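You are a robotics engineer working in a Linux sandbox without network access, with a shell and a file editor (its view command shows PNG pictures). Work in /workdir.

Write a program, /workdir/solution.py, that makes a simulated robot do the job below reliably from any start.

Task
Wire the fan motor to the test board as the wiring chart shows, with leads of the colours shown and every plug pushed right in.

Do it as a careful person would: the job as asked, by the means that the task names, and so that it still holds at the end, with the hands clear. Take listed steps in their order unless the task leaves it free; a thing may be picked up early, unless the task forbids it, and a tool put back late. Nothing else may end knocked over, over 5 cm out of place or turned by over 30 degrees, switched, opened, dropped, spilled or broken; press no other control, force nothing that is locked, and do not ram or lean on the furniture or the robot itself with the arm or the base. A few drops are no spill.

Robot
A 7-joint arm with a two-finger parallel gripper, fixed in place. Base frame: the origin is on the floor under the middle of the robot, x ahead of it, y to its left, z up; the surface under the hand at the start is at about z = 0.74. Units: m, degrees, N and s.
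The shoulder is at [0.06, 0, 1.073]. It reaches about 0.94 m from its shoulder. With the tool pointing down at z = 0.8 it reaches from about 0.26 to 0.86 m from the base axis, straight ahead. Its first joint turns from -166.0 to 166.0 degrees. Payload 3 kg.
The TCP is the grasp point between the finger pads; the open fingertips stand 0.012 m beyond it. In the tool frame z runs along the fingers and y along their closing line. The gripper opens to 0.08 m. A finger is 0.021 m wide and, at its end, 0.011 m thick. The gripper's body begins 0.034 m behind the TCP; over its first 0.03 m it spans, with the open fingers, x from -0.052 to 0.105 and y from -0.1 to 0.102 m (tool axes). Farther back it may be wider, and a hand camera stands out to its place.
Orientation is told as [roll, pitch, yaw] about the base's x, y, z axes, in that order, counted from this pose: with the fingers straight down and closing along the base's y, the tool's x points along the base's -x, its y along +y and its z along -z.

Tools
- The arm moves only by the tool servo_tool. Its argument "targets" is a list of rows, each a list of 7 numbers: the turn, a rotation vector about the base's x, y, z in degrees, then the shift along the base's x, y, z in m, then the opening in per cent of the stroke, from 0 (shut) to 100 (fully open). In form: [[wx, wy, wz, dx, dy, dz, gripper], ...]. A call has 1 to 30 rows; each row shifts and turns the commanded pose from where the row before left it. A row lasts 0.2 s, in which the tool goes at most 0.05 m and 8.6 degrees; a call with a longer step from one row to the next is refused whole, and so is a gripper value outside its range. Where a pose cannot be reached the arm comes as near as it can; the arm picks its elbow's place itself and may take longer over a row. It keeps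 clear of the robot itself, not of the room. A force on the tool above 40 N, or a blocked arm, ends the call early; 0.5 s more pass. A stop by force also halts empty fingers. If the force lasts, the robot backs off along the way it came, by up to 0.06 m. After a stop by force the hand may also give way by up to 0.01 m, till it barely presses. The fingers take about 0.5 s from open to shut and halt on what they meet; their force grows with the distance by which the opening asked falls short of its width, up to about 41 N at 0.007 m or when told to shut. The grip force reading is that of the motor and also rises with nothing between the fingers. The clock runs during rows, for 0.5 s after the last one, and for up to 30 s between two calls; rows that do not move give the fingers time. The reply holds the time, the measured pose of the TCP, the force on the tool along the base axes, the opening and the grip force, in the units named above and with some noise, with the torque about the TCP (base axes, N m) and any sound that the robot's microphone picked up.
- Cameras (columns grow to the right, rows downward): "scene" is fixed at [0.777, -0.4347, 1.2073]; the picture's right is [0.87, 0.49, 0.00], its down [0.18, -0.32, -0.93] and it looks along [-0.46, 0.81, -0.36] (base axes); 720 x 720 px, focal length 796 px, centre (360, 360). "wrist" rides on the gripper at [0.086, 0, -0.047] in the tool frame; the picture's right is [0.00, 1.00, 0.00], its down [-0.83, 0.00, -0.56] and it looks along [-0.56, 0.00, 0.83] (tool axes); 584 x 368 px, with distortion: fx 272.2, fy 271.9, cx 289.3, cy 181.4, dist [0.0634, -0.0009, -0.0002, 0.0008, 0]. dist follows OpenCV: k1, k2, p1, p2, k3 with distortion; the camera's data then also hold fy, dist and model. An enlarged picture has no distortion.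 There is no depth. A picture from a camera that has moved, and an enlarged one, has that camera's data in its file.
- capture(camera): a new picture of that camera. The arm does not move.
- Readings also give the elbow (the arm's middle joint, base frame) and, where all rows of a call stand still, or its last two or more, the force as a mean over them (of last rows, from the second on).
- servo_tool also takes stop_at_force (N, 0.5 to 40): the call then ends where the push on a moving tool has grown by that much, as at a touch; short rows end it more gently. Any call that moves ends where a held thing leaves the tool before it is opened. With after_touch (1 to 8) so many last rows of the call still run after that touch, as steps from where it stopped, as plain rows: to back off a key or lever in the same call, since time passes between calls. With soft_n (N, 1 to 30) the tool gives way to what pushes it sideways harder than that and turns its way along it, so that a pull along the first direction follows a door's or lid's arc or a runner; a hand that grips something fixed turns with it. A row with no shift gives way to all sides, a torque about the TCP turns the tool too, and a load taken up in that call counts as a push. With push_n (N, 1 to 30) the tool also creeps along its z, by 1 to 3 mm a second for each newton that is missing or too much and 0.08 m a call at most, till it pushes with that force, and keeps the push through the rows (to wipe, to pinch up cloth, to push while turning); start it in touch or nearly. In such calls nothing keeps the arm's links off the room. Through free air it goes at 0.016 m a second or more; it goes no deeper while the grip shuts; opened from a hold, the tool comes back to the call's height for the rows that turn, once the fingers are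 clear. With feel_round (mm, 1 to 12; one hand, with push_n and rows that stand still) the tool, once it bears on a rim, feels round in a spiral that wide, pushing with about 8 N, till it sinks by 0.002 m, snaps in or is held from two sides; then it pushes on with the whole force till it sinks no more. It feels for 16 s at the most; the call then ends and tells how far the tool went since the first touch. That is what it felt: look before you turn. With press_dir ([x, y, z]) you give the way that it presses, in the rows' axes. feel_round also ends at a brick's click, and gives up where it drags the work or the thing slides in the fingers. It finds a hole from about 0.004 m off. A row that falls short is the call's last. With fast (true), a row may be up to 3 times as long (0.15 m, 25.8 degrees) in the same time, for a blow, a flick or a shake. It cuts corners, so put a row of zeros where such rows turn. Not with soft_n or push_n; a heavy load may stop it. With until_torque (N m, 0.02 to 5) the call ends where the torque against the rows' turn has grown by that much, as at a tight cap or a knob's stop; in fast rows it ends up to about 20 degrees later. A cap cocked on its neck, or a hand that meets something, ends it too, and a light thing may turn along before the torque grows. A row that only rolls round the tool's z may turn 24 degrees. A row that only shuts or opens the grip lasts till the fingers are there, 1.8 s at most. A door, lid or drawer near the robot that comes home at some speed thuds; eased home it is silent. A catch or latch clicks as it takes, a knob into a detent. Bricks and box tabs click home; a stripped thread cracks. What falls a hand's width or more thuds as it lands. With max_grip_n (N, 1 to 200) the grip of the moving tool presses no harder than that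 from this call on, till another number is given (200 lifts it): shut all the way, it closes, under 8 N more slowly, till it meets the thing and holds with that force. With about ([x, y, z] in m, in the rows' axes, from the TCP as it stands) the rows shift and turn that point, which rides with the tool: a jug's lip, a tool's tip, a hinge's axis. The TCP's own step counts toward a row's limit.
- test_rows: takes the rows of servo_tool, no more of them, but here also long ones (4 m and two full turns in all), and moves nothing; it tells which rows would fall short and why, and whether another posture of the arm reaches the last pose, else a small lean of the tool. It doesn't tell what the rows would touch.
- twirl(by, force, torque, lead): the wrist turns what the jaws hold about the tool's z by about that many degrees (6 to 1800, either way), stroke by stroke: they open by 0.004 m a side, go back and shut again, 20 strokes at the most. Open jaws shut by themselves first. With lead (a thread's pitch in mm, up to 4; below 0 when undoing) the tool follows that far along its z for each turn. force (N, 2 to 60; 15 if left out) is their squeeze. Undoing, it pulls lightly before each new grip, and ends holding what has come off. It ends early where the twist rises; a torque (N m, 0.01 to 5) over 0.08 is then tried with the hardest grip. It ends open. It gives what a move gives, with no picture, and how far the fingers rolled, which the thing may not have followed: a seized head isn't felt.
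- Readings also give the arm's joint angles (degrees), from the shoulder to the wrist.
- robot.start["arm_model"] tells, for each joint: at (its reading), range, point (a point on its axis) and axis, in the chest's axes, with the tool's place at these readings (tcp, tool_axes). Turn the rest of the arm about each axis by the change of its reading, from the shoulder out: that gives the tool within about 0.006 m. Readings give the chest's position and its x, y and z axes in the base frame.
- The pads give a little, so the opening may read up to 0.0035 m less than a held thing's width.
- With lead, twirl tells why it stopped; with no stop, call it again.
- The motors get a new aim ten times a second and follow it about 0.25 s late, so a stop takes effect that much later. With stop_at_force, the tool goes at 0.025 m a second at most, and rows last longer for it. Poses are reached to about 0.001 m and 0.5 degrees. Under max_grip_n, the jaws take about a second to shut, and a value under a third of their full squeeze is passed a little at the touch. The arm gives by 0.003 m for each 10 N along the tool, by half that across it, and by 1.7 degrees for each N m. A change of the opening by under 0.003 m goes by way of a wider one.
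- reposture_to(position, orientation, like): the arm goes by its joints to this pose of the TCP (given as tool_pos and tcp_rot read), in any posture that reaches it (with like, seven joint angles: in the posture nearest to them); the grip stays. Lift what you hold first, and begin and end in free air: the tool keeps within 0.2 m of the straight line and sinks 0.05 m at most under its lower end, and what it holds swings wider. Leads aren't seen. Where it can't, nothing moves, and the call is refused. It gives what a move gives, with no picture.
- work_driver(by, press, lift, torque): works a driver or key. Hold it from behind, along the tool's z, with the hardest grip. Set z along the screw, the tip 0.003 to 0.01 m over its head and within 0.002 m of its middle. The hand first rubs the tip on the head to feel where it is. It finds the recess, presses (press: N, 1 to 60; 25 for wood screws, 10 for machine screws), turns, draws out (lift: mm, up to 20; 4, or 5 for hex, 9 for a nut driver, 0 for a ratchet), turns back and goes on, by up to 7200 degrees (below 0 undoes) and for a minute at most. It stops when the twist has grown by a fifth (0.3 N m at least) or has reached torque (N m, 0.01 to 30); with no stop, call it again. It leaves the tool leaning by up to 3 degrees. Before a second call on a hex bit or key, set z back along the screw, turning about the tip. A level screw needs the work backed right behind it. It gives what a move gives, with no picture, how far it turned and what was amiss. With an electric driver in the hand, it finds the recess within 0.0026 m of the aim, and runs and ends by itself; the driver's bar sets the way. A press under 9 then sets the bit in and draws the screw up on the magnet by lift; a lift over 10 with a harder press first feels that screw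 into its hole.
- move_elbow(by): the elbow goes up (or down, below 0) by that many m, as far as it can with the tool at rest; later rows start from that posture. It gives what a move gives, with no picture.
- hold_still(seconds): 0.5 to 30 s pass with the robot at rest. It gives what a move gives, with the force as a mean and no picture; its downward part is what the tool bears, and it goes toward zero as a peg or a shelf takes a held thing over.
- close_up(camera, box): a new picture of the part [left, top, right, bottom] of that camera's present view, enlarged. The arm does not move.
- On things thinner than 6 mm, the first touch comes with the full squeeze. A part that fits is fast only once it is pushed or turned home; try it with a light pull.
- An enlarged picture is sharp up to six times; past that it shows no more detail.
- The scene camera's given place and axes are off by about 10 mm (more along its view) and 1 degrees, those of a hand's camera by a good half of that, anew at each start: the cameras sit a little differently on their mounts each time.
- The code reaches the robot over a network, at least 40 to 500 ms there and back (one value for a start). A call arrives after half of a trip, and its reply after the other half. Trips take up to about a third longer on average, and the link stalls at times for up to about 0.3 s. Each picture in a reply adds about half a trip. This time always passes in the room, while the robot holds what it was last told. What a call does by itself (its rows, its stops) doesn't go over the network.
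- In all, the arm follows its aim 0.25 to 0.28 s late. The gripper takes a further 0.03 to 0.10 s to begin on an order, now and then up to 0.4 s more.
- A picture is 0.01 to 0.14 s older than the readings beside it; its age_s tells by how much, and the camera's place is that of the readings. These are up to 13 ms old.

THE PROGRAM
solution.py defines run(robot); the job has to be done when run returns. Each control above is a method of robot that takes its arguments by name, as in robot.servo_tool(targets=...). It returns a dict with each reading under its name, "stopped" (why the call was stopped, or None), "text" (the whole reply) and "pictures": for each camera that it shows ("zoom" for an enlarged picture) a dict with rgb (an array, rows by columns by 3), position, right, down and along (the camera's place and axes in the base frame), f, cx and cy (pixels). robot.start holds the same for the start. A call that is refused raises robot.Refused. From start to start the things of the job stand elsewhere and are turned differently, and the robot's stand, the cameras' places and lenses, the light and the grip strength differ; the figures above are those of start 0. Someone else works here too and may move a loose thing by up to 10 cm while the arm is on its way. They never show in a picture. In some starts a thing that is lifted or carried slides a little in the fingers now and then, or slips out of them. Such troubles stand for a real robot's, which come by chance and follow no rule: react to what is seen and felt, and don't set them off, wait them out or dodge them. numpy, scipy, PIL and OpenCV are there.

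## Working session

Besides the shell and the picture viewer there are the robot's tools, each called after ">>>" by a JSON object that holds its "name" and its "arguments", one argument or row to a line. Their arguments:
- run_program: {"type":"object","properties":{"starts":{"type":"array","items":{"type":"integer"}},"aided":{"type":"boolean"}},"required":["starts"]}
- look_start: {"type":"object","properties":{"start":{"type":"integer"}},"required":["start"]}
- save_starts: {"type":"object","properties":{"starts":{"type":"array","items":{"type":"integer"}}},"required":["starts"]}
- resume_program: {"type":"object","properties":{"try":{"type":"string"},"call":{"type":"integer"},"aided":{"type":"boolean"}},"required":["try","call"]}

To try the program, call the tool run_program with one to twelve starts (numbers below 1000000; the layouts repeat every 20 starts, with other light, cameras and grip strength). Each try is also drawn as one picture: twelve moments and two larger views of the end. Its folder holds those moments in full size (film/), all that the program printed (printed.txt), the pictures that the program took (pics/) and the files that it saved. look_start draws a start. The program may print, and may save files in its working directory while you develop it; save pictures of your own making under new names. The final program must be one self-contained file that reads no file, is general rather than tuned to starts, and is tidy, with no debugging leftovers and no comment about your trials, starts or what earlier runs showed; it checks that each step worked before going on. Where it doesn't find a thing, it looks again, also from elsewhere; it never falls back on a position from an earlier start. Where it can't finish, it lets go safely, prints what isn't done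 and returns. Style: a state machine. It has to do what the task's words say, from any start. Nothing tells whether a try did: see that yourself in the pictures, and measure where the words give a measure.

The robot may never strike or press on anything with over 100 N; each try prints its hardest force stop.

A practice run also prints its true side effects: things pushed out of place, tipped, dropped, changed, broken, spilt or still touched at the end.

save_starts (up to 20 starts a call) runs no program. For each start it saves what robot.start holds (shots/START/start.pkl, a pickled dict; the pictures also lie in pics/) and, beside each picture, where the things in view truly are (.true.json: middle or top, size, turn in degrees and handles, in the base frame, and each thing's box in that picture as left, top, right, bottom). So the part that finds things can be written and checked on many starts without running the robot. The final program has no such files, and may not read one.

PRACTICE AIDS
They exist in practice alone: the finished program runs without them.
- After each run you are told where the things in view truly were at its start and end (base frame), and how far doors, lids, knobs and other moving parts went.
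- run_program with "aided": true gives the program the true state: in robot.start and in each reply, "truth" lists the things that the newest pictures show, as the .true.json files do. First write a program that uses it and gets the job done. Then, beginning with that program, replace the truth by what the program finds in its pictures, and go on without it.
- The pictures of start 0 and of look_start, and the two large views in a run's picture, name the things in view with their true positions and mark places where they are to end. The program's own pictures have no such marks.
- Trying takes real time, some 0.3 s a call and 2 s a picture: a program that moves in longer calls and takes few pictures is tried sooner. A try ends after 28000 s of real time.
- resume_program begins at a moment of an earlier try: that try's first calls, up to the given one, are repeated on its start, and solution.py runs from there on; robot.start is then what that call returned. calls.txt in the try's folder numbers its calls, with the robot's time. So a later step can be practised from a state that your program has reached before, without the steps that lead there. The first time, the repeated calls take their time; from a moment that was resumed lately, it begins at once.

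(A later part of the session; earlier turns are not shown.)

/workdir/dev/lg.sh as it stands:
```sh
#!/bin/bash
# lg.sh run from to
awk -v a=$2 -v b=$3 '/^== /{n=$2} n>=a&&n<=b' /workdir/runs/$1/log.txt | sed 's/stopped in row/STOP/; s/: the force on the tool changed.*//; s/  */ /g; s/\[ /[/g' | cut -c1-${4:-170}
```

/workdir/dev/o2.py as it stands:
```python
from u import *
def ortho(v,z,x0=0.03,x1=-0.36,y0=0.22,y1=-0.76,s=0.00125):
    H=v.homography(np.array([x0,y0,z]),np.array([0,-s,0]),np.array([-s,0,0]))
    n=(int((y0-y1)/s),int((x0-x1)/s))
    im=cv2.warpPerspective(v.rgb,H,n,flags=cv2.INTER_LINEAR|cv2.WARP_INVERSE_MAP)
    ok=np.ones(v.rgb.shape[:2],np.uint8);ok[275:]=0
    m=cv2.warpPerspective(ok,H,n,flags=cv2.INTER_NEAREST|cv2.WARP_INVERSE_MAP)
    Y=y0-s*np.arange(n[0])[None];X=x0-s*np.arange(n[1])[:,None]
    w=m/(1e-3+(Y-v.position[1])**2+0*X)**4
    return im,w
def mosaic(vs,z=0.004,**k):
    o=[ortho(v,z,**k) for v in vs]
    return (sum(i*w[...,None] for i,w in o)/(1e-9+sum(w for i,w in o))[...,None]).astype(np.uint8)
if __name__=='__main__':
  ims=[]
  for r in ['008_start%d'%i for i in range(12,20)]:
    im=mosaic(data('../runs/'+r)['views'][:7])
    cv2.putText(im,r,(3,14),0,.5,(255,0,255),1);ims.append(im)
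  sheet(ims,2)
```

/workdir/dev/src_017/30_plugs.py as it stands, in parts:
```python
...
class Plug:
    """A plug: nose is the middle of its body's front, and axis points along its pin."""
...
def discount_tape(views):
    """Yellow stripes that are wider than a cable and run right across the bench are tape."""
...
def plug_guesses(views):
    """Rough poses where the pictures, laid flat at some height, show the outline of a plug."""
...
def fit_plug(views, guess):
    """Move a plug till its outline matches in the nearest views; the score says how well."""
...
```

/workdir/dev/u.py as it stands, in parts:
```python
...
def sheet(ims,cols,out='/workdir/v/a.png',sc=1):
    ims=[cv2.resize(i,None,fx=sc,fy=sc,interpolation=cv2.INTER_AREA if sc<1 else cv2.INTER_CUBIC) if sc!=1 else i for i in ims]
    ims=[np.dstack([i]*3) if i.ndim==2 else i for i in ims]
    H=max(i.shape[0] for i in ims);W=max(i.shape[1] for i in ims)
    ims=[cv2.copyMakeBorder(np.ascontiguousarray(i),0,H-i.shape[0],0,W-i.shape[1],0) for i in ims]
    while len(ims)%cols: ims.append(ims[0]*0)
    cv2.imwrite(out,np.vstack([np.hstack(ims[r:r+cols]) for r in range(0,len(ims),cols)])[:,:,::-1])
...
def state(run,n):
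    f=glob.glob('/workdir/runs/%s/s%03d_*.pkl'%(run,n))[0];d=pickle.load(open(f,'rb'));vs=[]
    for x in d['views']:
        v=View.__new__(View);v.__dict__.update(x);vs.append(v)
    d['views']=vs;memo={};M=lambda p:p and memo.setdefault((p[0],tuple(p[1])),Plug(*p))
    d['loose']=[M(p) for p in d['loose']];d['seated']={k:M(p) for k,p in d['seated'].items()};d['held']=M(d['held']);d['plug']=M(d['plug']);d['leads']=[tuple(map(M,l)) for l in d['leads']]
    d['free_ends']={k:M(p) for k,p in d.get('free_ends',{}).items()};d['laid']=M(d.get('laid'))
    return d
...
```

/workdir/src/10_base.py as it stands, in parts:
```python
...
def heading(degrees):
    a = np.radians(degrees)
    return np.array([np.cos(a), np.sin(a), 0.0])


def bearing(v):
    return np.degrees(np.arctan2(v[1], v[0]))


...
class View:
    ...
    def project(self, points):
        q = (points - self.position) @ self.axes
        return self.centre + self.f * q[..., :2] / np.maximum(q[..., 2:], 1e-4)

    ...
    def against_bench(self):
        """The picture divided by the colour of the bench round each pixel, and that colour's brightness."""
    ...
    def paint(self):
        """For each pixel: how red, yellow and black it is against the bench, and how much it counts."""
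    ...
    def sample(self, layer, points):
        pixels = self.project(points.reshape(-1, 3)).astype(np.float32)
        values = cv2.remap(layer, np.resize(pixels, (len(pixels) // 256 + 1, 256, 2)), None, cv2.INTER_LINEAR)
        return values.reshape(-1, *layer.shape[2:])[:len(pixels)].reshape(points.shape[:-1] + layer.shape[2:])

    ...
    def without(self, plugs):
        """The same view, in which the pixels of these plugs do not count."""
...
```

```bash
cd /workdir; python3 dev/sm.py -b runs/019_start146 runs/019_start147 | grep -E '####|\||END|aside' | cut -c1-330; grep -n -B14 -A8 HARD runs/019_start146/log.txt | sed 's/  */ /g' | cut -c1-200
```

```text
##### runs/019_start146 == 196 withdraw t=1910 real=1507 22
24  red [-119 -361 6] yaw -9 -> (4, 7) cost 0.00 gap 0.024 [0 -6 -9] [-122.7 -360.3 14 ] entry [-1 0 14]  land 4 [-136. -250.    6.] -23 d-3.7S d-0.1S | UNWIND [-82. -40. 130. 115.  47.  40. -25.] [ 28. -40.  22. 149.  1  ends [ 7.2  8.5 13.8]  B7(-139,-268,6;-58)
62  yellow [-140 -407 6] yaw 9 -> (10, 13) cost 0.00 gap 0.024 [0 -6 9] [-143 -407.2 14 ] entry [-1 0 14]  land 10 [-130. -476.    6.] -23  F d-2.6  F d-7.8 | slipped from the fingers.
71  red [-89 -161 6] yaw 20 -> (6, 12) cost 0.18 gap 0.024 [0 -6 20] [-91.8 -162.4 14 ] entry [-1 0 14] | FORCED DROP at [ -98. -162.   98.] | heard thud | slipped from the fingers.
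77  yellow [-141 -462 6] yaw -25 -> (10, 13) cost 0.01 gap 0.024 [0 -6 -25] [-144.2 -460.9 14 ] entry [-1 1 14] | FORCED DROP at [-121. -444.  541.] | heard thud, thud  land 10 [-136. -472.    6.] -23 | slipped from the fingers.
84  yellow [-151 -423 6] yaw -3 -> (10, 13) cost 0.00 gap 0.024 [0 -6 -3] [-153.9 -422.4 14 ] entry [-1 0 14] | FORCED DROP at [-154. -422.   56.] | slipped from the fingers.
128  black [-82 -297 6] yaw 25 -> (8, 11) cost 3.01 gap 0.027 [0 -17 33] [-92.5 -302.8 18.7] entry [-3 -2 10] plug in 0.7 | not down round the lead.
132  black [-87 -278 6] yaw 48 -> (8, 11) cost 3.79 gap 0.016 [0 -6 26] [-185.2 -346.1 13.6] entry [-1 0 7] lay aside 3.78000000000000
157  yellow [-90 -83 6] yaw 0 -> (9, 14) cost 3.50 gap 0.017 [0 -6 0] [-94.1 -83.5 17.2] entry [-7 12 11] | HARD 2: the force on the tool passed its limit at 154 N (the readin | did not close on what they should. | UNWIND [ 50.  41. -57. 101.  21.  69. -58.] [-18. -40.  11. 149.  1
END 14 1r0.0(0.0) 2r0.7(-0.5) 3r0.8(-0.5) 4r0.8(-0.7) 5r0.7(-1.0) 6r0.7(-0.8) 7r0.7(-0.8) 8b0.3(-0.8) 9y0.7(-0.8) 10y0.7(-0.9) 11b0.3(0.1) 12r0.8(-1.0) 13y0.7(-0.4) 14y0.0(0.0)
##### runs/019_start147 == 226 withdraw t=2659 real=2069 32
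34  red [-180 -106 6] yaw -117 -> (2, 3) cost 2.99 gap 0.027 [0 -6 55] [-180.6 -107.2 14 ] entry [-1 -1 14] lay aside 2.5 | UNWIND [  8.  25.  53. 135. -43.  39. -36.] [ 78. -36. -12. 148. -1  ends [ 6.7 99.  99. ]  B3(-108,-74,6;-100)
40  red [-108 -75 6] yaw -101 -> (2, 3) cost 2.54 gap 0.027 [0 -6 -93] [-107.8 -71.3 14 ] entry [0 1 14] | not down round the lead.  ends [ 5.7 99.  99. ]  B3(-108,-74,6;-101)
44  red [-108 -75 6] yaw -102 -> (2, 3) cost 3.68 gap 0.027 [0 -6 70] [-110.7 -86.4 14 ] entry [0 -1 14] lay aside 2.7  ends [ 5.8 99.  99. ]  B3(-159,-87,6;-119)
50  red [-160 -87 6] yaw -120 -> (2, 3) cost 2.92 gap 0.024 [0 -6 60] [-160 -88 14] entry [-1 -1 14] lay aside 2.5  ends [ 5.2 99.  99. ]  B3(-110,-84,6;-98)
56  red [-110 -85 6] yaw -98 -> (2, 3) cost 3.84 gap 0.027 [0 -6 74] [-112.1 -96.2 14 ] entry [0 -1 14] lay aside 2.7  SHORT  ends [ 6.2 99.  99. ]  B3(-160,-84,6;-118)
62  red [-160 -85 6] yaw -119 -> (2, 3) cost 3.14 gap 0.024 [0 -6 61] [-166.2 -95.3 14 ] entry [-1 -1 14] lay aside 2.7  ends [ 5.5 99.  99. ]  B3(-107,-82,6;-95)
68  red [-107 -83 6] yaw -95 -> (2, 3) cost 3.81 gap 0.027 [0 -11 -87] [-107 -78.7 14.8] entry [0 3 14] plug in 1.6 | not down round the lead. | UNWIND [135.  42. -68. 134.  46.  42.  76.] [ 38. -38.  22. 148.  1  ends [ 6.2 99.  99. ]  B3(-107,-82,6;-95)
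100  red [-48 -368 6] yaw 7 -> (1, 5) cost 0.17 gap 0.024 [0 -11 7] [-52.2 -368.1 14.8] entry [-3 0 14] | FORCED DROP at [ -98. -368.  204.] | heard thud | slipped from the fingers.
135  red [-146 -311 14] yaw 21 -> (6, 12) cost 1.04 gap 0.024 [0 19 21] [-145.4 -311 25 ] entry [4 2 14] | did not close on what they should.  ends [ 4. 99. 99.]  B6(-145,-312,6;26)
149  yellow [-127 -441 6] yaw -9 -> (10, 13) cost 0.35 gap 0.020 [0 -6 -9] [-130.2 -440 14 ] entry [-1 0 14] | FORCED DROP at [-131. -440.  202.] | heard thud | slipped from the fingers.
155  red [-29 -299 6] yaw 14 -> (1, 5) cost 3.81 gap 0.016 [0 -6 0] [-148.1 -322.8 13.6] entry [-1 0 6] lay aside 3.7800000000000002
161  red [-119 -284 6] yaw -32 -> (1, 5) cost 2.62 gap 0.024 [0 -6 -32] [-121.9 -282.4 14 ] entry [-28 21 14] | slipped from the fingers.
168  red [-120 -283 6] yaw -40 -> (1, 5) cost 2.77 gap 0.024 [0 -6 -40] [-122.7 -280.8 14 ] entry [-3 26 14] plug in 1.6 | FORCED DROP at [-121. -280.  197.] | slipped from the fingers.
174  red [-123 -315 6] yaw -20 -> (1, 5) cost 0.16 gap 0.024 [0 -6 -20] [-126.1 -314.1 14 ] entry [-7 3 14] | slipped from the fingers.
190  red [-71 -73 21] yaw 74 -> (1, 5) cost 3.71 gap 0.016 [0 -6 46] [-111.1 -150.8 21.8] entry [-1 -1 14] lay aside 3.54  B5(-121,-208,9;-13)
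196  red [-121 -208 10] yaw -13 -> (1, 5) cost 1.43 gap 0.024 [0 2 -13] [-123.5 -207.7 17.2] entry [0 0 14] | did not close on what they should.  B5(-121,-207,9;-11)
201  red [-122 -207 10] yaw -11 -> (1, 5) cost 3.09 gap 0.024 [0 4 -11] [-123.4 -206.8 18.1] entry [1 0 14] plug in 1.6 | the lead caught on something.  B5(-112,-173,7;11)
217  yellow [-85 -401 6] yaw -26 -> (10, 13) cost 3.26 gap 0.027 [0 -16 -34] [-93.6 -396.1 15.4] entry [25 -20 14] plug in 0.7 | the hand met something on its way down.
221  yellow [-85 -401 6] yaw -27 -> (10, 13) cost 3.78 gap 0.016 [0 -6 -6] [-198.2 -359.1 13.6] entry [-1 0 6] lay aside 3.78000000000
END 12 1r0.8(0.2) 2r0.8(-0.4) 3r0.8(-0.4) 4r0.8(-0.7) 5r0.8(-0.7) 6r0.8(-0.4) 7r0.8(-0.6) 8b0.4(-1.4) 9y0.8(-0.4) 11b0.5(-1.0) 12r0.7(-0.4) 14y0.6(-0.7) | Not done: the yellow lead from socket 10 to socket 13.
632- y0.62(-90,-83,6;0) y0.56(-90,-122,6;2)
633-== 157 choose t=1466 real=1184
634- yellow [-90. -83. 6.] yaw 0 -> (9, 14) cost 3.50 gap 0.017 [ 0. -6. 0.] [-94.1 -83.5 17.2] entry [-7. 12. 11.] plug in 0.0
635-== 158 approach t=1466 real=1186
636- t1473 p [-104.2 -67.8 104.9] aim-p [ 2.8 -3.7 0.1] [ 0.3 -5.6 0.2] F [ 0. 0.3 -0. ] op 0.0801 0.0 
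637-== 159 reach t=1473 real=1189
638- t1475 p [-103.6 -69.5 76.3] aim-p [ 2.2 -2.1 1.7] [-0.1 -5.9 0.2] F [ 0.2 0. -0.3] op 0.0002 28.1 
639- t1477 p [-100.1 -70.7 29.4] aim-p [ 1. -2.9 0.4] [-0.1 -5.9 0.2] F [ 0.2 -0.2 -0.3] op 0.0002 27.8 
640- t1479 p [-94.3 -83.6 28.3] aim-p [ 0.1 -2.8 0.1] [-0.1 -5.9 0.3] F [ 0.1 -0.1 0. ] op 0.0002 27.9 
641- t1480 p [-94.4 -83.5 28.4] aim-p [ 0.1 -2.9 0. ] [-0.1 -5.9 0.2] F [-0.3 0.2 0.2] op 0.017 0.0 
642- t1481 p [-95.8 -84.3 17.6] aim-p [ 1.7 -2.1 -0.3] [-0.1 -5.9 0.2] F [0.4 0.6 2.1] op 0.017 0.0 
643-== 160 take t=1481 real=1195
644- t1482 p [-95.9 -84.1 17.5] aim-p [ 1.9 -2.3 0.1] [-0.1 -5.9 0.3] F [ 1.3 -0.6 2.1] op 0.017 0.2 
645- t1488 p [-96.4 -84.4 18.1] aim-p [ 2.4 -2. -0.5] [-0.1 -6. 0.3] F [1. 0.6 0.8] op 0.0134 9.2 
646:!! HARD 2: the force on the tool passed its limit at 154 N (the readings 
647- t1489 p [-96. -86.9 25.1] aim-p [0. 0. 0.] [-0.6 -6.5 0.4] F [-2.2 0.8 8.3] op 0.0 36.0 stopped in row 2: the force on the tool passed its limit at 154 N (the
648- t1490 p [-96.3 -86. 24.5] aim-p [ 0.4 -0.9 0.6] [-0.7 -6.5 0.4] F [ 0.2 -0.2 1.9] op 0.0169 0.1 
649-!! Setback: the fingers did not close on what they should.
650- t1491 p [-96.3 -85.3 24.5] aim-p [-0. -0.7 0. ] [-0.7 -6.6 0.4] F [0.4 0.2 2.8] op 0.0172 1.0 
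651- t1495 p [-95.2 -85.4 78.2] aim-p [-1.1 -0.6 0. ] [-0.7 -6.6 0.1] F [ 3.8 -0.6 -2.9] op 0.017 0.1 stopped in row 14: the force on the tool changed by as much as was ask
652- t1496 p [-95.2 -85. 83.3] aim-p [-1.1 -1. 0. ] [-0.9 -6.6 0.4] F [ 6.6 -0.1 -5.6] op 0.017 0.0 stopped in row 3: the force on the tool changed by as much as was aske
653- t1497 p [-94.3 -84.6 88. ] aim-p [-2.1 -1.3 2. ] [-0.9 -6.5 0.3] F [ 9.8 -0.6 -7.7] op 0.017 0.1 
654-== 161 survey t=1497 real=1217
```

```bash
cd /workdir; dev/lg.sh 019_start147 42 42 150;  dev/lg.sh 019_start147 70 70 150; dev/lg.sh 019_start147 163 166 150; dev/lg.sh 019_start147 177 179 150; dev/r <<'E'
from o2 import *
ims=[mosaic(state('019_start147',n)['views'][:7],y0=0.1,y1=-0.35,x1=-0.3,s=0.0009) for n in (33,39,49,71)]
sheet(ims,2)
E
```

```text
== 42 reach t=440 real=298
 t442 p [-110. -66.8 77. ] aim-p [2.3 -3.1 1. ] [-0.2 -6.5 -92.8] F [0.1 0.2 -0.2] op 0.0 18.0 
 t445 p [-106.8 -69.8 27.1] aim-p [1.3 -3.2 2. ] [-0.2 -6.5 -92.8] F [0.1 0.4 -0.5] op 0.0 18.8 
 t446 p [-106.6 -69.6 26.3] aim-p [1.2 -3.3 2.8] [-0.2 -6.5 -92.8] F [0.1 -0.2 0.1] op 0.0269 0.1 
 t448 p [-107.4 -70.4 22.1] aim-p [1.3 -3.5 0.4] [0. -6.5 -92.8] F [0.4 -0.8 -0.2] op 0.0269 0.0 STOP 4
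 t450 p [-107.5 -70.3 20.6] aim-p [1.3 -3.8 0.4] [0.1 -6.5 -92.9] F [-3.1 -1.3 0.2] op 0.0269 0.0 STOP 3
!! Setback: the fingers did not get down round the lead.
 t451 p [-108. -66.1 20.8] aim-p [0.5 -4.2 -0.2] [0.3 -6.8 -93. ] F [1. 0.1 2.2] op 0.0269 0.1 
 t455 p [-109. -65.7 90.6] aim-p [1.5 -4.6 -0.6] [0. -6.9 -92.9] F [0.5 -0.6 0.7] op 0.0269 0.1 
== 70 reach t=768 real=495
 t770 p [-103.4 -80.2 77.5] aim-p [-3.6 4.2 0.5] [0. -10.9 -87.2] F [0.5 0.3 -0.2] op 0.0002 19.2 
 t773 p [-109.8 -76.3 28.9] aim-p [-0.9 4.5 0.5] [0. -10.9 -87.2] F [-0.3 0.1 -0.4] op 0.0002 18.7 
 t774 p [-109.9 -76.3 29. ] aim-p [-0.8 4.4 0.4] [0. -10.9 -87.2] F [-0.1 0.1 -0.1] op 0.0267 0.0 
 t776 p [-107.8 -74.9 29. ] aim-p [-0.9 3.3 0.4] [0. -10.9 -87.2] F [0.2 -0.5 -0.2] op 0.0267 0.0 
 t777 p [-107.5 -76.6 29. ] aim-p [-0.8 4.2 0.4] [0. -10.9 -87.2] F [0.6 -0.5 0.7] op 0.0267 0.1 
 t779 p [-106.8 -77.5 23.2] aim-p [-1.2 4. -0.7] [0.2 -10.9 -87.2] F [-0.6 0.4 1.1] op 0.0267 0.0 STOP 5
 t780 p [-106.9 -77.3 22.8] aim-p [-1.1 3.8 -0.6] [0.4 -10.8 -87.3] F [-0.7 -0.1 -0.4] op 0.0267 0.0 STOP 2
!! Setback: the fingers did not get down round the lead.
 t782 p [-105.2 -81.2 24.3] aim-p [-1.7 4. -1.5] [0.3 -10.8 -87.3] F [-0.3 -0.4 0.1] op 0.0267 0.0 
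 t785 p [-106.3 -80.9 91.1] aim-p [-0.6 3.6 -1.1] [0.3 -10.8 -87.3] F [0.8 0.6 0.3] op 0.0267 0.0 
== 163 reach t=1799 real=1255
 t1801 p [-147.7 -264.1 75.9] aim-p [-1.9 2.4 2.1] [0. -6.1 -32. ] F [0.1 -0.2 -0.5] op 0.0 18.9 
 t1804 p [-151.6 -262.2 29.5] aim-p [0.1 3. 0.7] [0. -6.1 -31.9] F [0.4 -0.6 0.1] op 0.0 18.8 
 t1807 p [-123.1 -281. 28.4] aim-p [0.1 2.3 0.4] [0. -6. -32.] F [0.6 0.3 1.3] op 0.0 19.4 
 t1808 p [-123.3 -280.8 28.5] aim-p [0.2 2.1 0.3] [0. -6.1 -32. ] F [0.1 0.2 0.1] op 0.0238 0.0 
 t1810 p [-122.2 -282.3 16.9] aim-p [0.3 2.3 -0.2] [-0.1 -6. -32. ] F [1.6 -0.1 1.3] op 0.024 0.1 STOP 7
 t1812 p [-122.1 -282.2 16.9] aim-p [0.2 2.2 -0.2] [-0.1 -6. -32. ] F [-0.1 0.1 2. ] op 0.024 0.0 STOP 2
== 164 take t=1812 real=1268
 t1818 p [-122.3 -282.4 17.4] aim-p [0.4 2.4 -0.7] [-0.2 -6.1 -32. ] F [-0.3 -0. 3.5] op 0.0143 4.7 
 t1819 p [-123.1 -284.3 21.4] aim-p [1.2 4.3 -4.7] [-0.3 -6.2 -32.2] F [-3.2 -1.3 10.3] op 0.0103 24.2 
== 165 lift t=1819 real=1281
 t1821 p [-122.6 -283. 26. ] aim-p [0.7 2.9 -0. ] [-0.1 -6. -32. ] F [-2.8 0.8 9.1] op 0.0021 23.9 STOP 1
!! Setback: the plug slipped from the fingers.
== 166 put_down t=1821 real=1283
 t1825 p [-122.1 -282.2 69.2] aim-p [0.2 2.2 3.5] [-0.2 -6.1 -32. ] F [0.4 0.4 -0.1] op 0.0021 23.4 
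 t1828 p [-128.8 -225.3 69.1] aim-p [0. 0. 0.] [-0.2 -6.1 -16.1] F [3.4 -2. -1.1] op 0.0021 24.2 STOP 5
 t1830 p [-128.1 -219.4 69.5] aim-p [0. 0. 0.] [-0.3 -6.2 -13.4] F [5.5 -3.1 -1.7] op 0.0021 23.9 STOP 2
 t1832 p [-130.7 -217.8 46.7] aim-p [1. -1.1 -1.6] [-0.3 -6.3 -12.9] F [3. -1. 0.6] op 0.0021 24.6 
 t1835 p [-129. -219. 23.8] aim-p [-0.7 0. -0. ] [-0.3 -6.5 -12.9] F [5.1 -2. 1.8] op 0.0021 24.2 STOP 11
 t1837 p [-128.7 -218.1 22.1] aim-p [-1. -0.8 -0. ] [-0.3 -6.4 -12.9] F [6.2 -2.2 1.5] op 0.0021 24.1 STOP 3
 t1839 p [-127.2 -218.9 23.2] aim-p [-2.5 -0. -1.1] [-0.3 -6.5 -12.9] F [0.5 -0. 0.3] op 0.0242 0.0 
 t1841 p [-129.6 -217.8 21. ] aim-p [2.4 -1.1 2.2] [-0.3 -6.5 -12.4] F [1.3 -0.1 -0.1] op 0.0242 0.0 
 t1844 p [-129.6 -216.8 87.8] aim-p [2.4 -2.1 2.2] [-0.3 -6.5 -12.4] F [0.2 -0.1 0.2] op 0.0243 0.0 
== 177 take t=2001 real=1441
 t2003 p [-125.2 -313.4 13.8] aim-p [1.6 -0.2 -0.3] [0.1 -5.5 -20.4] F [-0.2 -0. 0.2] op 0.012 6.9 
 t2004 p [-125.2 -313.4 13.8] aim-p [1.6 -0.2 -0.3] [0.1 -5.5 -20.4] F [-0.1 -0.1 0. ] op 0.0118 24.1 
== 178 lift t=2004 real=1447
 t2006 p [-124.9 -313.6 34.2] aim-p [1.3 0.1 -0.7] [0.1 -5.5 -20.4] F [-0.4 0.2 -0.4] op 0.0118 23.6 
 t2010 p [-126.3 -314.7 111.5] aim-p [0. 0. 0.] [-0.2 24.3 -20.3] F [-1. 0.3 -0.2] op 0.0 19.1 STOP 6: the held thing left the tool; the commanded pos
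 t2012 p [-123.9 -313.7 118.4] aim-p [0.3 0.2 1.6] [0.1 27.9 -20.2] F [0.6 -1.1 0.3] op 0.0 18.4 
!! Setback: the plug slipped from the fingers.
 t2013 p [-123.9 -313.9 117.3] aim-p [0. 0.1 1.1] [0.2 27.9 -20.2] F [-0.4 -0.8 0.7] op 0.0 18.6 
 t2014 p [-123.8 -313.8 117.3] aim-p [-0.1 0.1 1.1] [0.2 27.9 -20.2] F [-0.2 -0.1 -0. ] op 0.0 18.4 
== 179 survey t=2014 real=1457
 r0.87(-23,-330,6;-39) r0.76(-124,-312,6;-31) y0.61(-84,-401,6;-26) y0.55(-72,-420,10;-28)
```

View /workdir/v/a.png

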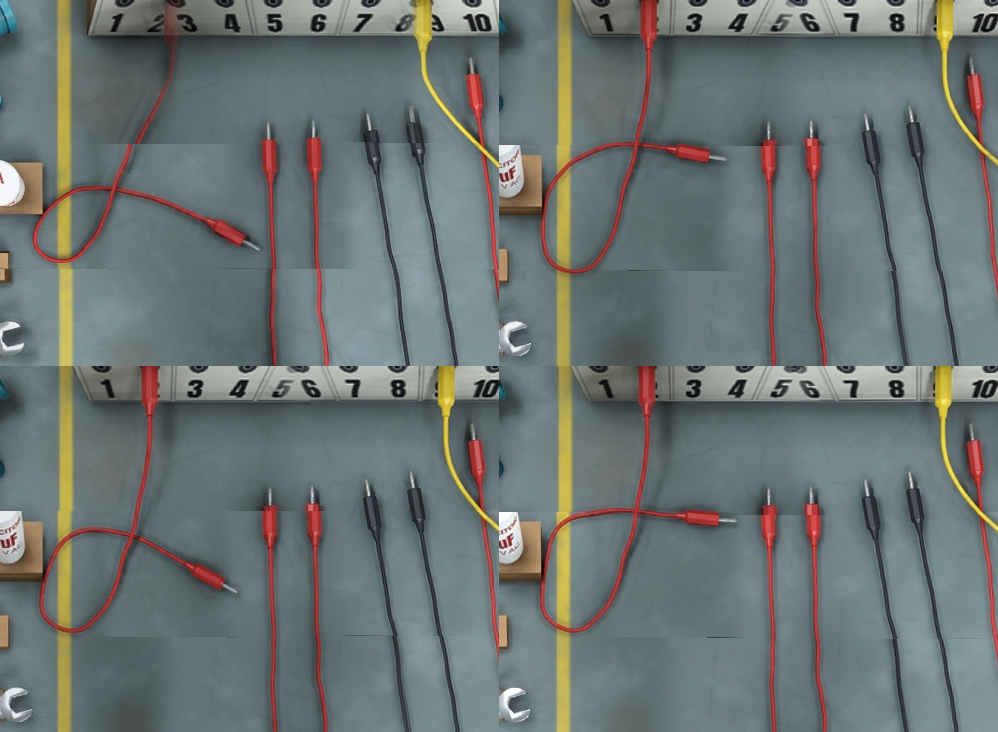

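```bash
cd /workdir; cat > dev/takes.py <<'E'
import sys,re,numpy as np
rows=[]
for r in sys.argv[1:]:
    B=re.split(r'^== ',open(r+'/log.txt').read(),flags=re.M)
    for i,b in enumerate(B):
        if re.match(r'\d+ take',b):
            ch=B[i-3]
            L=[l for l in b.split('\n') if l.startswith('   t')]
            P=[(float(re.search(r'p \[(.*?)\]',l)[1].split()[2]),float(re.search(r'F \[(.*?)\]',l)[1].split()[2]),float(re.search(r'op (\S+)',l)[1]),float(re.search(r'op \S+ (\S+)',l)[1])) for l in L]
            g=[k for k,p in enumerate(P) if p[3]>1.0]
            if not g: continue
            g=g[0];nxt=''.join(B[i:i+4]).split('survey')[0]
            out=re.findall(r'Setback: (.*)',nxt)
            cable=bool(re.search(r'lay aside [3-9]',ch))
            if not cable and g+1<len(P): rows.append((P[g][2],P[g+1][2],P[g][0],P[g+1][0]-P[g][0],P[g][1],P[g+1][1],r[5:],b.split()[0],'FORCED' if 'FORCED' in nxt else out[0][4:30] if out else ''))
rows.sort()
print(len(rows),np.histogram([q[0] for q in rows],[0,.009,.011,.0115,.012,.0125,.013,.014,.03])[0])
for q in rows:
    if (q[0]>0.0124 or q[0]<0.011 or abs(q[3])>0.7 or 'slip' in q[8] or 'close' in q[8]): print('%.4f %.4f z%.1f dz%.1f F%.1f %.1f'%q[:6],*q[6:])
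E
python3 dev/takes.py runs/01[345789]_*
```

```text
531 [  0   6 320 179  18   0   2   6]
0.0108 0.0109 z13.8 dz0.0 F0.0 0.0 017_start137 113 
0.0109 0.0106 z13.5 dz0.0 F0.1 -0.2 014_start140 186 
0.0109 0.0108 z13.6 dz0.0 F-0.2 0.1 014_start124 37 
0.0109 0.0108 z13.8 dz0.0 F-0.2 0.0 017_start137 8 
0.0109 0.0108 z15.1 dz0.0 F0.1 0.4 017_start138 84 
0.0109 0.0110 z14.1 dz0.0 F-0.2 -0.2 018_start155 27 FORCED
0.0111 0.0110 z18.6 dz0.3 F1.4 1.6 017_start135 81 plug slipped from the fing
0.0112 0.0108 z16.7 dz0.0 F0.9 -0.0 019_start150 18 plug slipped from the fing
0.0114 0.0109 z19.3 dz0.0 F-0.1 0.2 018_start141 37 plug slipped from the fing
0.0115 0.0109 z13.5 dz0.0 F0.2 -0.1 014_start140 113 plug slipped from the fing
0.0120 0.0118 z13.8 dz0.0 F0.2 0.0 019_start147 177 plug slipped from the fing
0.0133 0.0110 z18.1 dz0.0 F-0.0 -0.1 017_start139 103 
0.0134 0.0000 z18.1 dz7.0 F0.8 8.3 019_start146 160 fingers did not close on w
0.0142 0.0122 z18.2 dz0.1 F0.0 0.2 019_start147 204 lead caught on something.
0.0143 0.0021 z16.3 dz8.4 F2.6 9.3 015_start128 122 fingers did not close on w
0.0143 0.0103 z17.4 dz4.0 F3.5 10.3 019_start147 164 plug slipped from the fing
0.0146 0.0128 z17.0 dz0.0 F-0.0 -0.2 019_start147 199 fingers did not close on w
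0.0184 0.0110 z18.1 dz-0.2 F2.2 3.8 019_start149 256 plug slipped from the fing
0.0238 0.0229 z15.7 dz0.1 F0.3 0.2 014_start140 157 fingers did not close on w
```

```bash
cd /workdir; python3 dev/sm.py -b runs/019_start149 runs/019_start150 | grep -E '####|\||END|aside' | sed 's/ends \[[^]]*\]//; s/entry \[[^]]*\]//; s/| heard thud//; s/| UNWIND[^|B]*/UW /; s/  */ /g' | cut -c1-250; python3 dev/sm.py -b runs/019_start14[45] runs/019_start15[12] | grep -E '####|\||aside' | sed 's/ends \[[^]]*\]//; s/entry \[[^]]*\]//; s/| heard thud//; s/| UNWIND[^|B]*/UW /; s/  */ /g' | grep -v FORCED | cut -c1-250
```

```text
##### runs/019_start149 == 294 withdraw t=3384 real=2944 31
24 red [-146 -103 6] yaw 4 -> (2, 3) cost 0.00 gap 0.024 [0 -6 4] [-149.7 -103.2 14 ] | FORCED DROP at [-85. -48. 132.] land 2 [-160. -120. 6.] -14 | slipped from the fingers.
41 red [-172 -133 6] yaw -131 -> (2, 3) cost 2.89 gap 0.024 [0 -6 49] [-180 -142.2 14 ] lay aside 2.7 B3(-105,-94,6;-108)
47 red [-106 -94 6] yaw -108 -> (2, 3) cost 3.21 gap 0.027 [0 -6 64] [-106.1 -95.1 14 ] lay aside 2.5 B3(-156,-98,6;-118)
53 red [-157 -99 6] yaw -118 -> (2, 3) cost 2.96 gap 0.024 [0 -6 62] [-157.1 -99.7 14 ] lay aside 2.5 SHORT B3(-109,-95,6;-96)
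87 red [-99 -530 6] yaw 34 -> (1, 5) cost 0.04 gap 0.024 [0 -6 34] [-102.1 -532.1 14 ] | FORCED DROP at [-120. -106. 541.] land 1 [-150. -116. 6.] -19 | slipped from the fingers.
123 black [-13 -412 45] yaw 0 -> (8, 11) cost 0.70 gap 0.024 [0 -6 0] [-21.2 -412.1 52.9] plug in 0.7 | heard pop | FORCED DROP at [-207. -321. 350.] land 11 [-134. -272. 6.] 23 | slipped from the fingers.
131 black [-156 -374 6] yaw 91 -> (8, 11) cost 2.43 gap 0.027 [0 -6 83] [-155.9 -377.7 17.2] UW | UNWIND [ 96. 43. -61. 124. 61. 44. -50.] [ 14. -41. 19. 150. 1 B11(-111,-412,6;-24)?
141 black [-13 -259 45] yaw 0 -> (8, 11) cost 0.70 gap 0.024 [0 -6 0] [-21.3 -259 53 ] plug in 0.7 | heard pop land 8 [-112. -412. 6.] -25 d-3.1 d0.1S B11(-111,-412,6;-24)?
152 black [-13 -259 45] yaw 0 -> (8, 11) cost 2.30 gap 0.024 [0 -6 0] [-21.3 -259 53 ] plug in 2.3 | heard pop land 8 [-116. -410. 6.] -24 F d-0.2S d-0.2S B11(-115,-410,6;-24)?
163 black [-13 -259 45] yaw 0 -> (8, 11) cost 3.90 gap 0.024 [0 -6 0] [-21.3 -259 53 ] plug in 3.9000000000000004 | heard pop land 11 [-134. -272. 6.] 23 d-3.3 d-0.2S B8(-133,-271,6;22)?
174 black [-13 -412 45] yaw 0 -> (8, 11) cost 2.30 gap 0.024 [0 -6 0] [-21.2 -412.1 52.9] plug in 2.3 | heard pop land 11 [-134. -272. 6.] 23 d-3.8 d0.0S B8(-133,-271,6;22)?
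185 black [-13 -412 45] yaw 0 -> (8, 11) cost 3.90 gap 0.024 [0 -6 0] [-21.2 -412.1 52.9] plug in 3.9000000000000004 | heard pop land 11 [-134. -272. 6.] 23 d-4.4 d0.0S B8(-133,-271,6;22)?
196 black [-13 -412 45] yaw 0 -> (8, 11) cost 5.50 gap 0.024 [0 -6 0] [-21.2 -412.1 52.9] plug in 5.500000000000001 | heard pop land 11 [-134. -272. 6.] 23 d-4.7 d0.3S B8(-133,-271,6;22)?
226 black [-13 -412 45] yaw 0 -> (8, 11) cost 7.10 gap 0.024 [0 -6 0] [-21.2 -412.1 52.9] plug in 7.1000000000000005 | heard pop | the lead caught on something.
253 yellow [-123 -286 8] yaw 94 -> (9, 14) cost 2.84 gap 0.030 [0 -3 70] [-123.1 -288.9 16.1] UW | slipped from the fingers.
END 14 1r0.8(-0.6) 2r0.7(-1.5) 3r0.7(-0.9) 4r0.7(-0.7) 5r0.7(-0.6) 6r0.7(-0.2) 7r0.8(-0.5) 8b0.1(1.5) 9y0.7(0.3) 10y0.7(0.1) 11b0.4(-0.2) 12r0.6(0.0) 13y0.4(-0.3) 14y0.4(1.6)
##### runs/019_start150 == 205 withdraw t=2255 real=1579 22
15 red [-195 -148 8] yaw -26 -> (2, 3) cost 0.14 gap 0.024 [0 -10 -26] [-198.6 -146.7 16.7] F d-20.5 F d-7.7 | slipped from the fingers. B3(-21,-68,26;-12)
23 red [-22 -68 26] yaw -13 -> (2, 3) cost 3.87 gap 0.012 [0 -6 -3] [-57 -61.7 13.6] lay aside 3.18 B3(-158,-29,14;0)?
29 red [-13 -37 45] yaw 0 -> (2, 3) cost 0.70 gap 0.024 [0 -6 0] [-21.3 -37 53 ] plug in 0.7 | heard pop land 3 [-110. -24. 6.] 9 d-3.3S d0.3S B2(-176,-25,6;-87)
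40 red [-177 -26 6] yaw -87 -> (2, 3) cost 3.47 gap 0.023 [0 -6 -79] [-177.2 -22.1 17.2] F d-17.6 SHORT F d-10.2 | did not go home in socket 2. B2(-154,-88,9;-19)
68 yellow [-137 -344 6] yaw 59 -> (10, 13) cost 0.37 gap 0.024 [0 -6 59] [-138.9 -346.4 14 ] | FORCED DROP at [-138. -347. 56.] | slipped from the fingers. B10(-130,-335,6;60)
74 yellow [-130 -335 6] yaw 60 -> (10, 13) cost 0.41 gap 0.024 [0 -6 60] [-131.7 -338.4 14 ] | FORCED DROP at [-133. -339. 59.] | slipped from the fingers. B10(-128,-323,6;62)
108 red [-91 -167 6] yaw -11 -> (4, 7) cost 0.00 gap 0.024 [0 -6 -11] [-93.9 -165.9 14 ] | FORCED DROP at [ -96. -166. 64.] | slipped from the fingers.
END 14 1r0.0(0.0) 2r0.7(0.4) 3r0.7(-0.4) 4r0.7(-0.2) 5r0.7(-0.4) 6r0.7(-0.4) 7r0.7(-0.1) 8b0.4(-1.7) 9y0.7(-0.2) 10y0.7(-0.1) 11b0.3(-1.1) 12r0.8(-0.4) 13y0.8(-0.1) 14y0.0(0.0)
##### runs/019_start144 == 178 withdraw t=1655 real=1233 19
138 red [-97 -9 6] yaw 51 -> (1, 5) cost 4.66 gap 0.012 [0 -6 53] [-178.3 -118.6 15.8] lay aside 3.9
##### runs/019_start145 == 172 withdraw t=1693 real=1214 18
##### runs/019_start151 == 192 withdraw t=1692 real=1368 21
139 red [-210 -209 6] yaw 86 -> (1, 5) cost 2.29 gap 0.027 [0 -6 78] [-210 -212.6 14 ] | have no room to open. | heard pop | heard pop | The plug has come out of socket 7. B7(-60,-218,8;17)
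152 red [-222 -154 6] yaw 172 -> (1, 5) cost 2.90 gap 0.027 [0 -6 -16] [-234.2 -152.2 14 ] lay aside 2.7
##### runs/019_start152 == 177 withdraw t=1596 real=1223 19
57 yellow [-134 -354 6] yaw 56 -> (10, 13) cost 0.32 gap 0.024 [0 -6 56] [-135.7 -356.4 14 ] land 13 [-134. -350. 6.] 22 d-6.5 d-1.2S UW B10(-131,-339,6;6)
139 red [-204 -78 6] yaw -8 -> (2, 3) cost 1.67 gap 0.024 [0 -6 -8] [-207.5 -77.1 17.2] | not down round the lead.
143 red [-204 -78 6] yaw -8 -> (2, 3) cost 1.90 gap 0.020 [0 -6 -8] [-206.9 -77.5 14 ] plug in 1.6 land 3 [-192. -4. 6.] 12 d-5.1 d0.2S UW B2(-218,-24,7;91)
```

```bash
cd /workdir; for n in 140 151 162 173 184; do dev/lg.sh 019_start149 $n $n 260 | grep -v '^ t' | tail -n +2; done; dev/r <<'E'
from o2 import *
ims=[mosaic(state('019_start149',n)['views'][:7],y0=-0.1,y1=-0.58,x1=-0.3,s=0.0007) for n in (140,151,173,184)]
sheet(ims,2)
E
```

```text
!! UNWIND [96. 43. -61. 124. 61. 44. -50.] [14. -41. 19. 150. 18. 59. -23.]
!! # ends []
 r0.84(-135,-83,7;-4) r0.58(-167,-54,6;74) y0.85(-96,-382,6;-11) y0.77(-113,-407,6;-23)
!! # B11(-111,-412,6;-24)?
!! # ends []
 r0.83(-135,-83,7;-4) r0.58(-167,-54,6;75) y0.82(-92,-386,6;-8) y0.76(-112,-411,6;-25)
!! # B11(-111,-412,6;-24)?
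!! # ends []
 r0.84(-135,-83,7;-4) r0.58(-167,-54,6;74) y0.81(-100,-383,6;0) y0.79(-109,-412,6;-22)
!! # B11(-115,-410,6;-24)?
!! # ends []
 r0.83(-135,-83,7;-4) r0.58(-167,-54,6;74) y0.68(-137,-263,6;30)
!! # B8(-133,-271,6;22)?
!! # ends []
 r0.83(-135,-83,7;-4) r0.60(-167,-54,6;74) y0.75(-138,-289,6;16) y0.48(-124,-268,8;-132)
!! # B8(-133,-271,6;22)?
```

View /workdir/v/a.png

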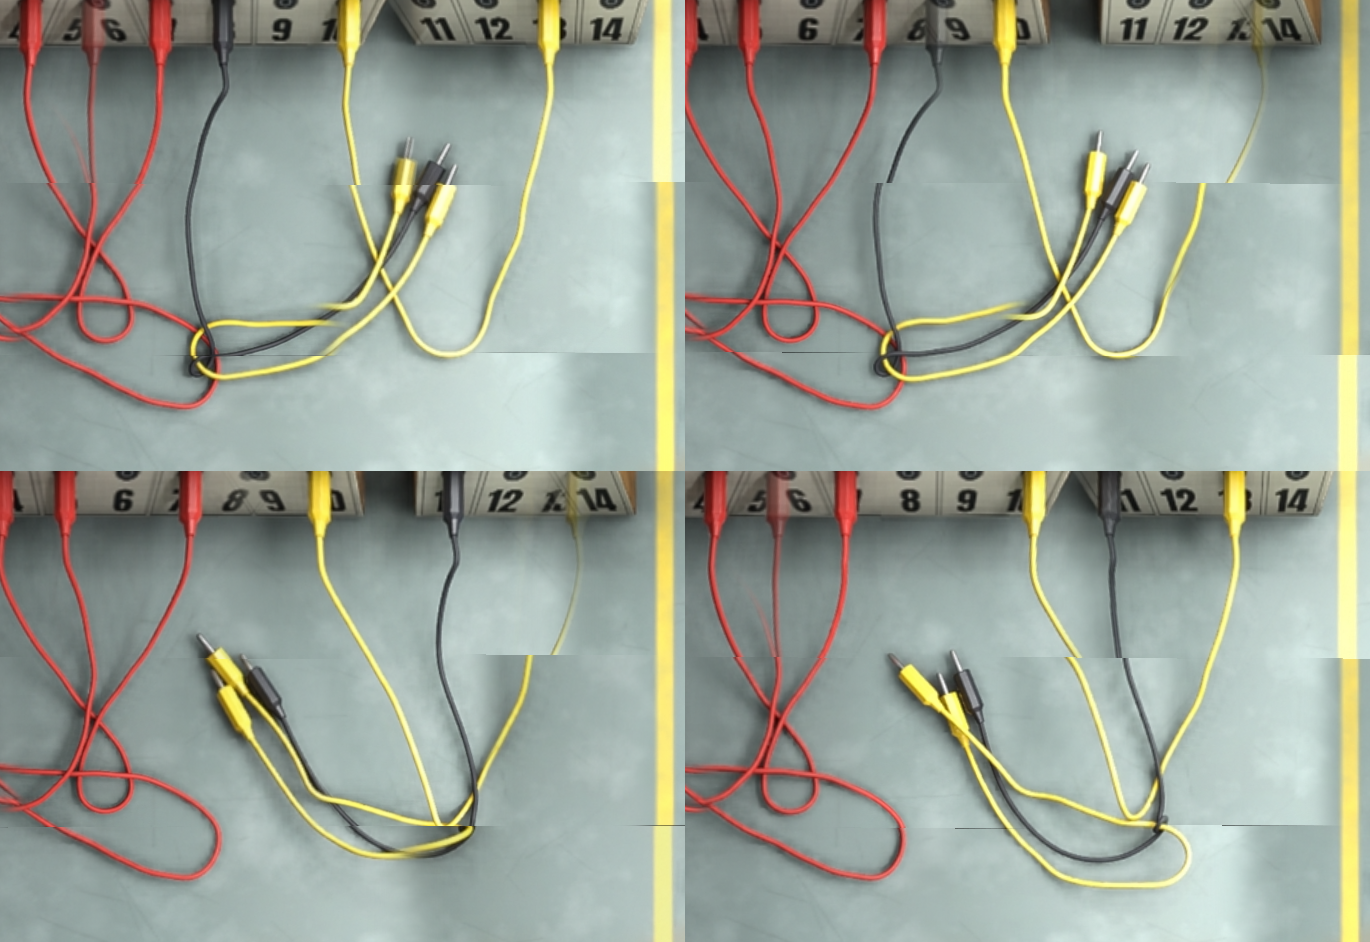

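```bash
cd /workdir; dev/r <<'E'
from o2 import *
ims=[]
for n,g in ((140,(-0.100,-0.397,-28)),(151,(-0.102,-0.402,-24)),(173,(-0.122,-0.283,24)),(184,(-0.122,-0.292,12))):
    d=state('019_start149',n);vs=d['views'];discount_tape(vs)
    vs=[v.without(d['seated'].values()) for v in vs]
    G=[p for p in plug_guesses(vs) if p.colour=='black']
    print(n,len(vs),[((p.middle*1000).round(),round(bearing(p.axis)),round(p.score,2),round(fit_plug(vs,p).score,2)) for p in G][:4])
    v2=[v.without(d['loose']) for v in vs]
    G=[p for p in plug_guesses(v2) if p.colour=='black']
    print('  ',[((p.middle*1000).round(),round(bearing(p.axis)),round(p.score,2),round(fit_plug(v2,p).score,2)) for p in G][:4])
    m=np.array([g[0],g[1],.006]);p=Plug('black',m+heading(g[2])*.013,heading(g[2]));f=fit_plug(v2,p);print('   ',(f.middle*1000).round(),bearing(f.axis),f.score)
    if n in (151,173):
      for v in sorted(vs,key=lambda v:np.linalg.norm(v.position-m))[:4]:
        c=v.project(m).astype(int);sl=np.s_[max(c[1]-35,0):c[1]+35,max(c[0]-35,0):c[0]+35]
        P=v.paint[sl];ims+= [v.rgb[sl],(np.dstack([P[...,0]+P[...,1],P[...,1],P[...,2]]).clip(0,1)*255).astype(np.uint8)]
sheet(ims,4,sc=3.5)
E
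```

```text
140 14 [(array([ -92., -402.,    6.]), 120, np.float64(0.55), np.float64(0.21)), (array([-100., -404.,   14.]), 180, np.float64(0.52), np.float64(0.33)), (array([-122., -388.,    6.]), 12, np.float64(0.43), np.float64(0.28))]
   [(array([-100., -406.,   14.]), 180, np.float64(0.61), np.float64(0.38)), (array([-122., -394.,   14.]), -48, np.float64(0.52), np.float64(0.19))]
    [ -99. -402.    8.] -30.525581202498053 0.32532998444486716
151 14 [(array([ -96., -406.,    6.]), 48, np.float64(0.43), np.float64(0.36)), (array([-122., -394.,    6.]), -60, np.float64(0.4), np.float64(0.27))]
   [(array([-126., -396.,   14.]), -48, np.float64(0.56), np.float64(0.23)), (array([ -96., -408.,    6.]), 60, np.float64(0.5), np.float64(0.28))]
    [-105. -405.    8.] -33.1167599298496 0.1709112593490711
173 14 [(array([-120., -282.,    6.]), 60, np.float64(0.57), np.float64(0.01))]
   [(array([-120., -282.,    6.]), 60, np.float64(0.57), np.float64(0.01))]
    [-123. -285.    6.] 29.48744536194371 0.2551156020660274
184 14 [(array([-122., -298.,    6.]), 24, np.float64(0.6), np.float64(0.32)), (array([-136., -304.,    6.]), 12, np.float64(0.45), np.float64(0.05))]
   [(array([-122., -298.,    6.]), 24, np.float64(0.6), np.float64(0.29)), (array([-136., -304.,    6.]), 12, np.float64(0.44), np.float64(0.01))]
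    [-123. -294.    3.] -11.993348275212284 0.2276980811781028
```

View /workdir/v/a.png

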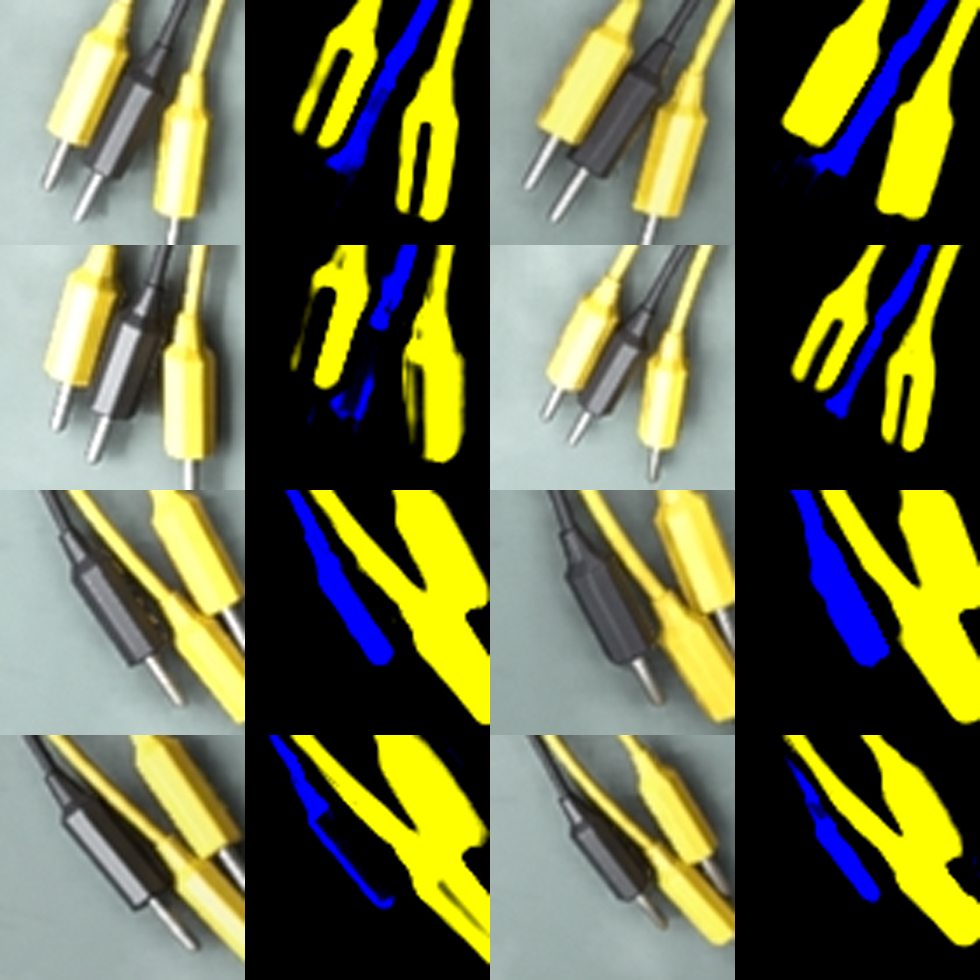

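```bash
cd /workdir; dev/r <<'E'
from o2 import *
ims=[]
for n,g in ((151,(-0.102,-0.402,-24)),(173,(-0.122,-0.283,24))):
    d=state('019_start149',n);vs=d['views'];m=np.array([g[0],g[1],.006])
    for v in sorted(vs,key=lambda v:np.linalg.norm(v.position-m))[1:3]:
        P=m+np.arange(-0.026,0.0261,0.002)[:,None]*heading(g[2]+90)
        A=v.sample(v.against_bench[0].astype(np.float32),P)
        print('g ',' '.join('%4d'%x for x in A[:,1]*100));print('lr',' '.join('%4d'%x for x in np.log(A[:,0]/A[:,1])*100));print('lb',' '.join('%4d'%x for x in np.log(A[:,2]/A[:,1])*100));print()
E
```

```text
g   102   96   92   97  141  158  161  163  163  125   57   48   53   61   59   49   59   58   78  137  148  173  177  173  153  126   74
lr    0    0    2   13   13    9    9    8   10   17   25   15   11    9    9   14   15    8   18   22   20   12    9   12   18   18    8
lb    0    0   -3  -40  -61  -54  -51  -55  -63  -96 -103   -6    5    6    6   -9  -24  -12  -69 -114 -109  -47  -36  -56 -108  -86  -25

g   103  103  102  114  125  127  128  110   96   58   49  105  116   67   31   27   25   27   84  142  143  142  142  120   58   39   26
lr    0    0    0    5    6    7    6   15   21   23   12    6    5    6   12   16   13   18    9    7    7    7    7   13   28   28   11
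lb    0    0   -2  -13  -11    0   -9  -80 -134 -110  -12    2    3    1   -8  -14  -18  -38  -34  -16  -18  -54  -87 -101 -174  -84  -20

g   105  106  106  106  106  105  104  101   94   86   47   58   64   58   57   41   43   40  110  172  130   55  103  147  189  188  176
lr    0    0    0    0    0    0    0    0    0    0    1    5    6    8    8   17   17   14   19   17   21   27   24   19   10    9   14
lb    0    0    0    0    0    0    0    0    0    0    5    7    6    7    5  -12  -25  -39 -105 -103 -101  -90  -99 -105  -54  -53  -88

g   102  102  102  103  103  103  103  102  101   92   68  111  108   45   28   23   17   29  121  146   90   57  142  169  169  169  130
lr    0    0    0    0    0    0    0   -1   -1    0    4    7    7    9   17   22   21   16   12   15   23   22   10    9    9   11   18
lb    0    0    0    0    0    0    0    0    0    0    3    3    2   -1  -14  -17  -25  -98  -62  -66  -91 -103  -65  -61  -56  -64  -95
```

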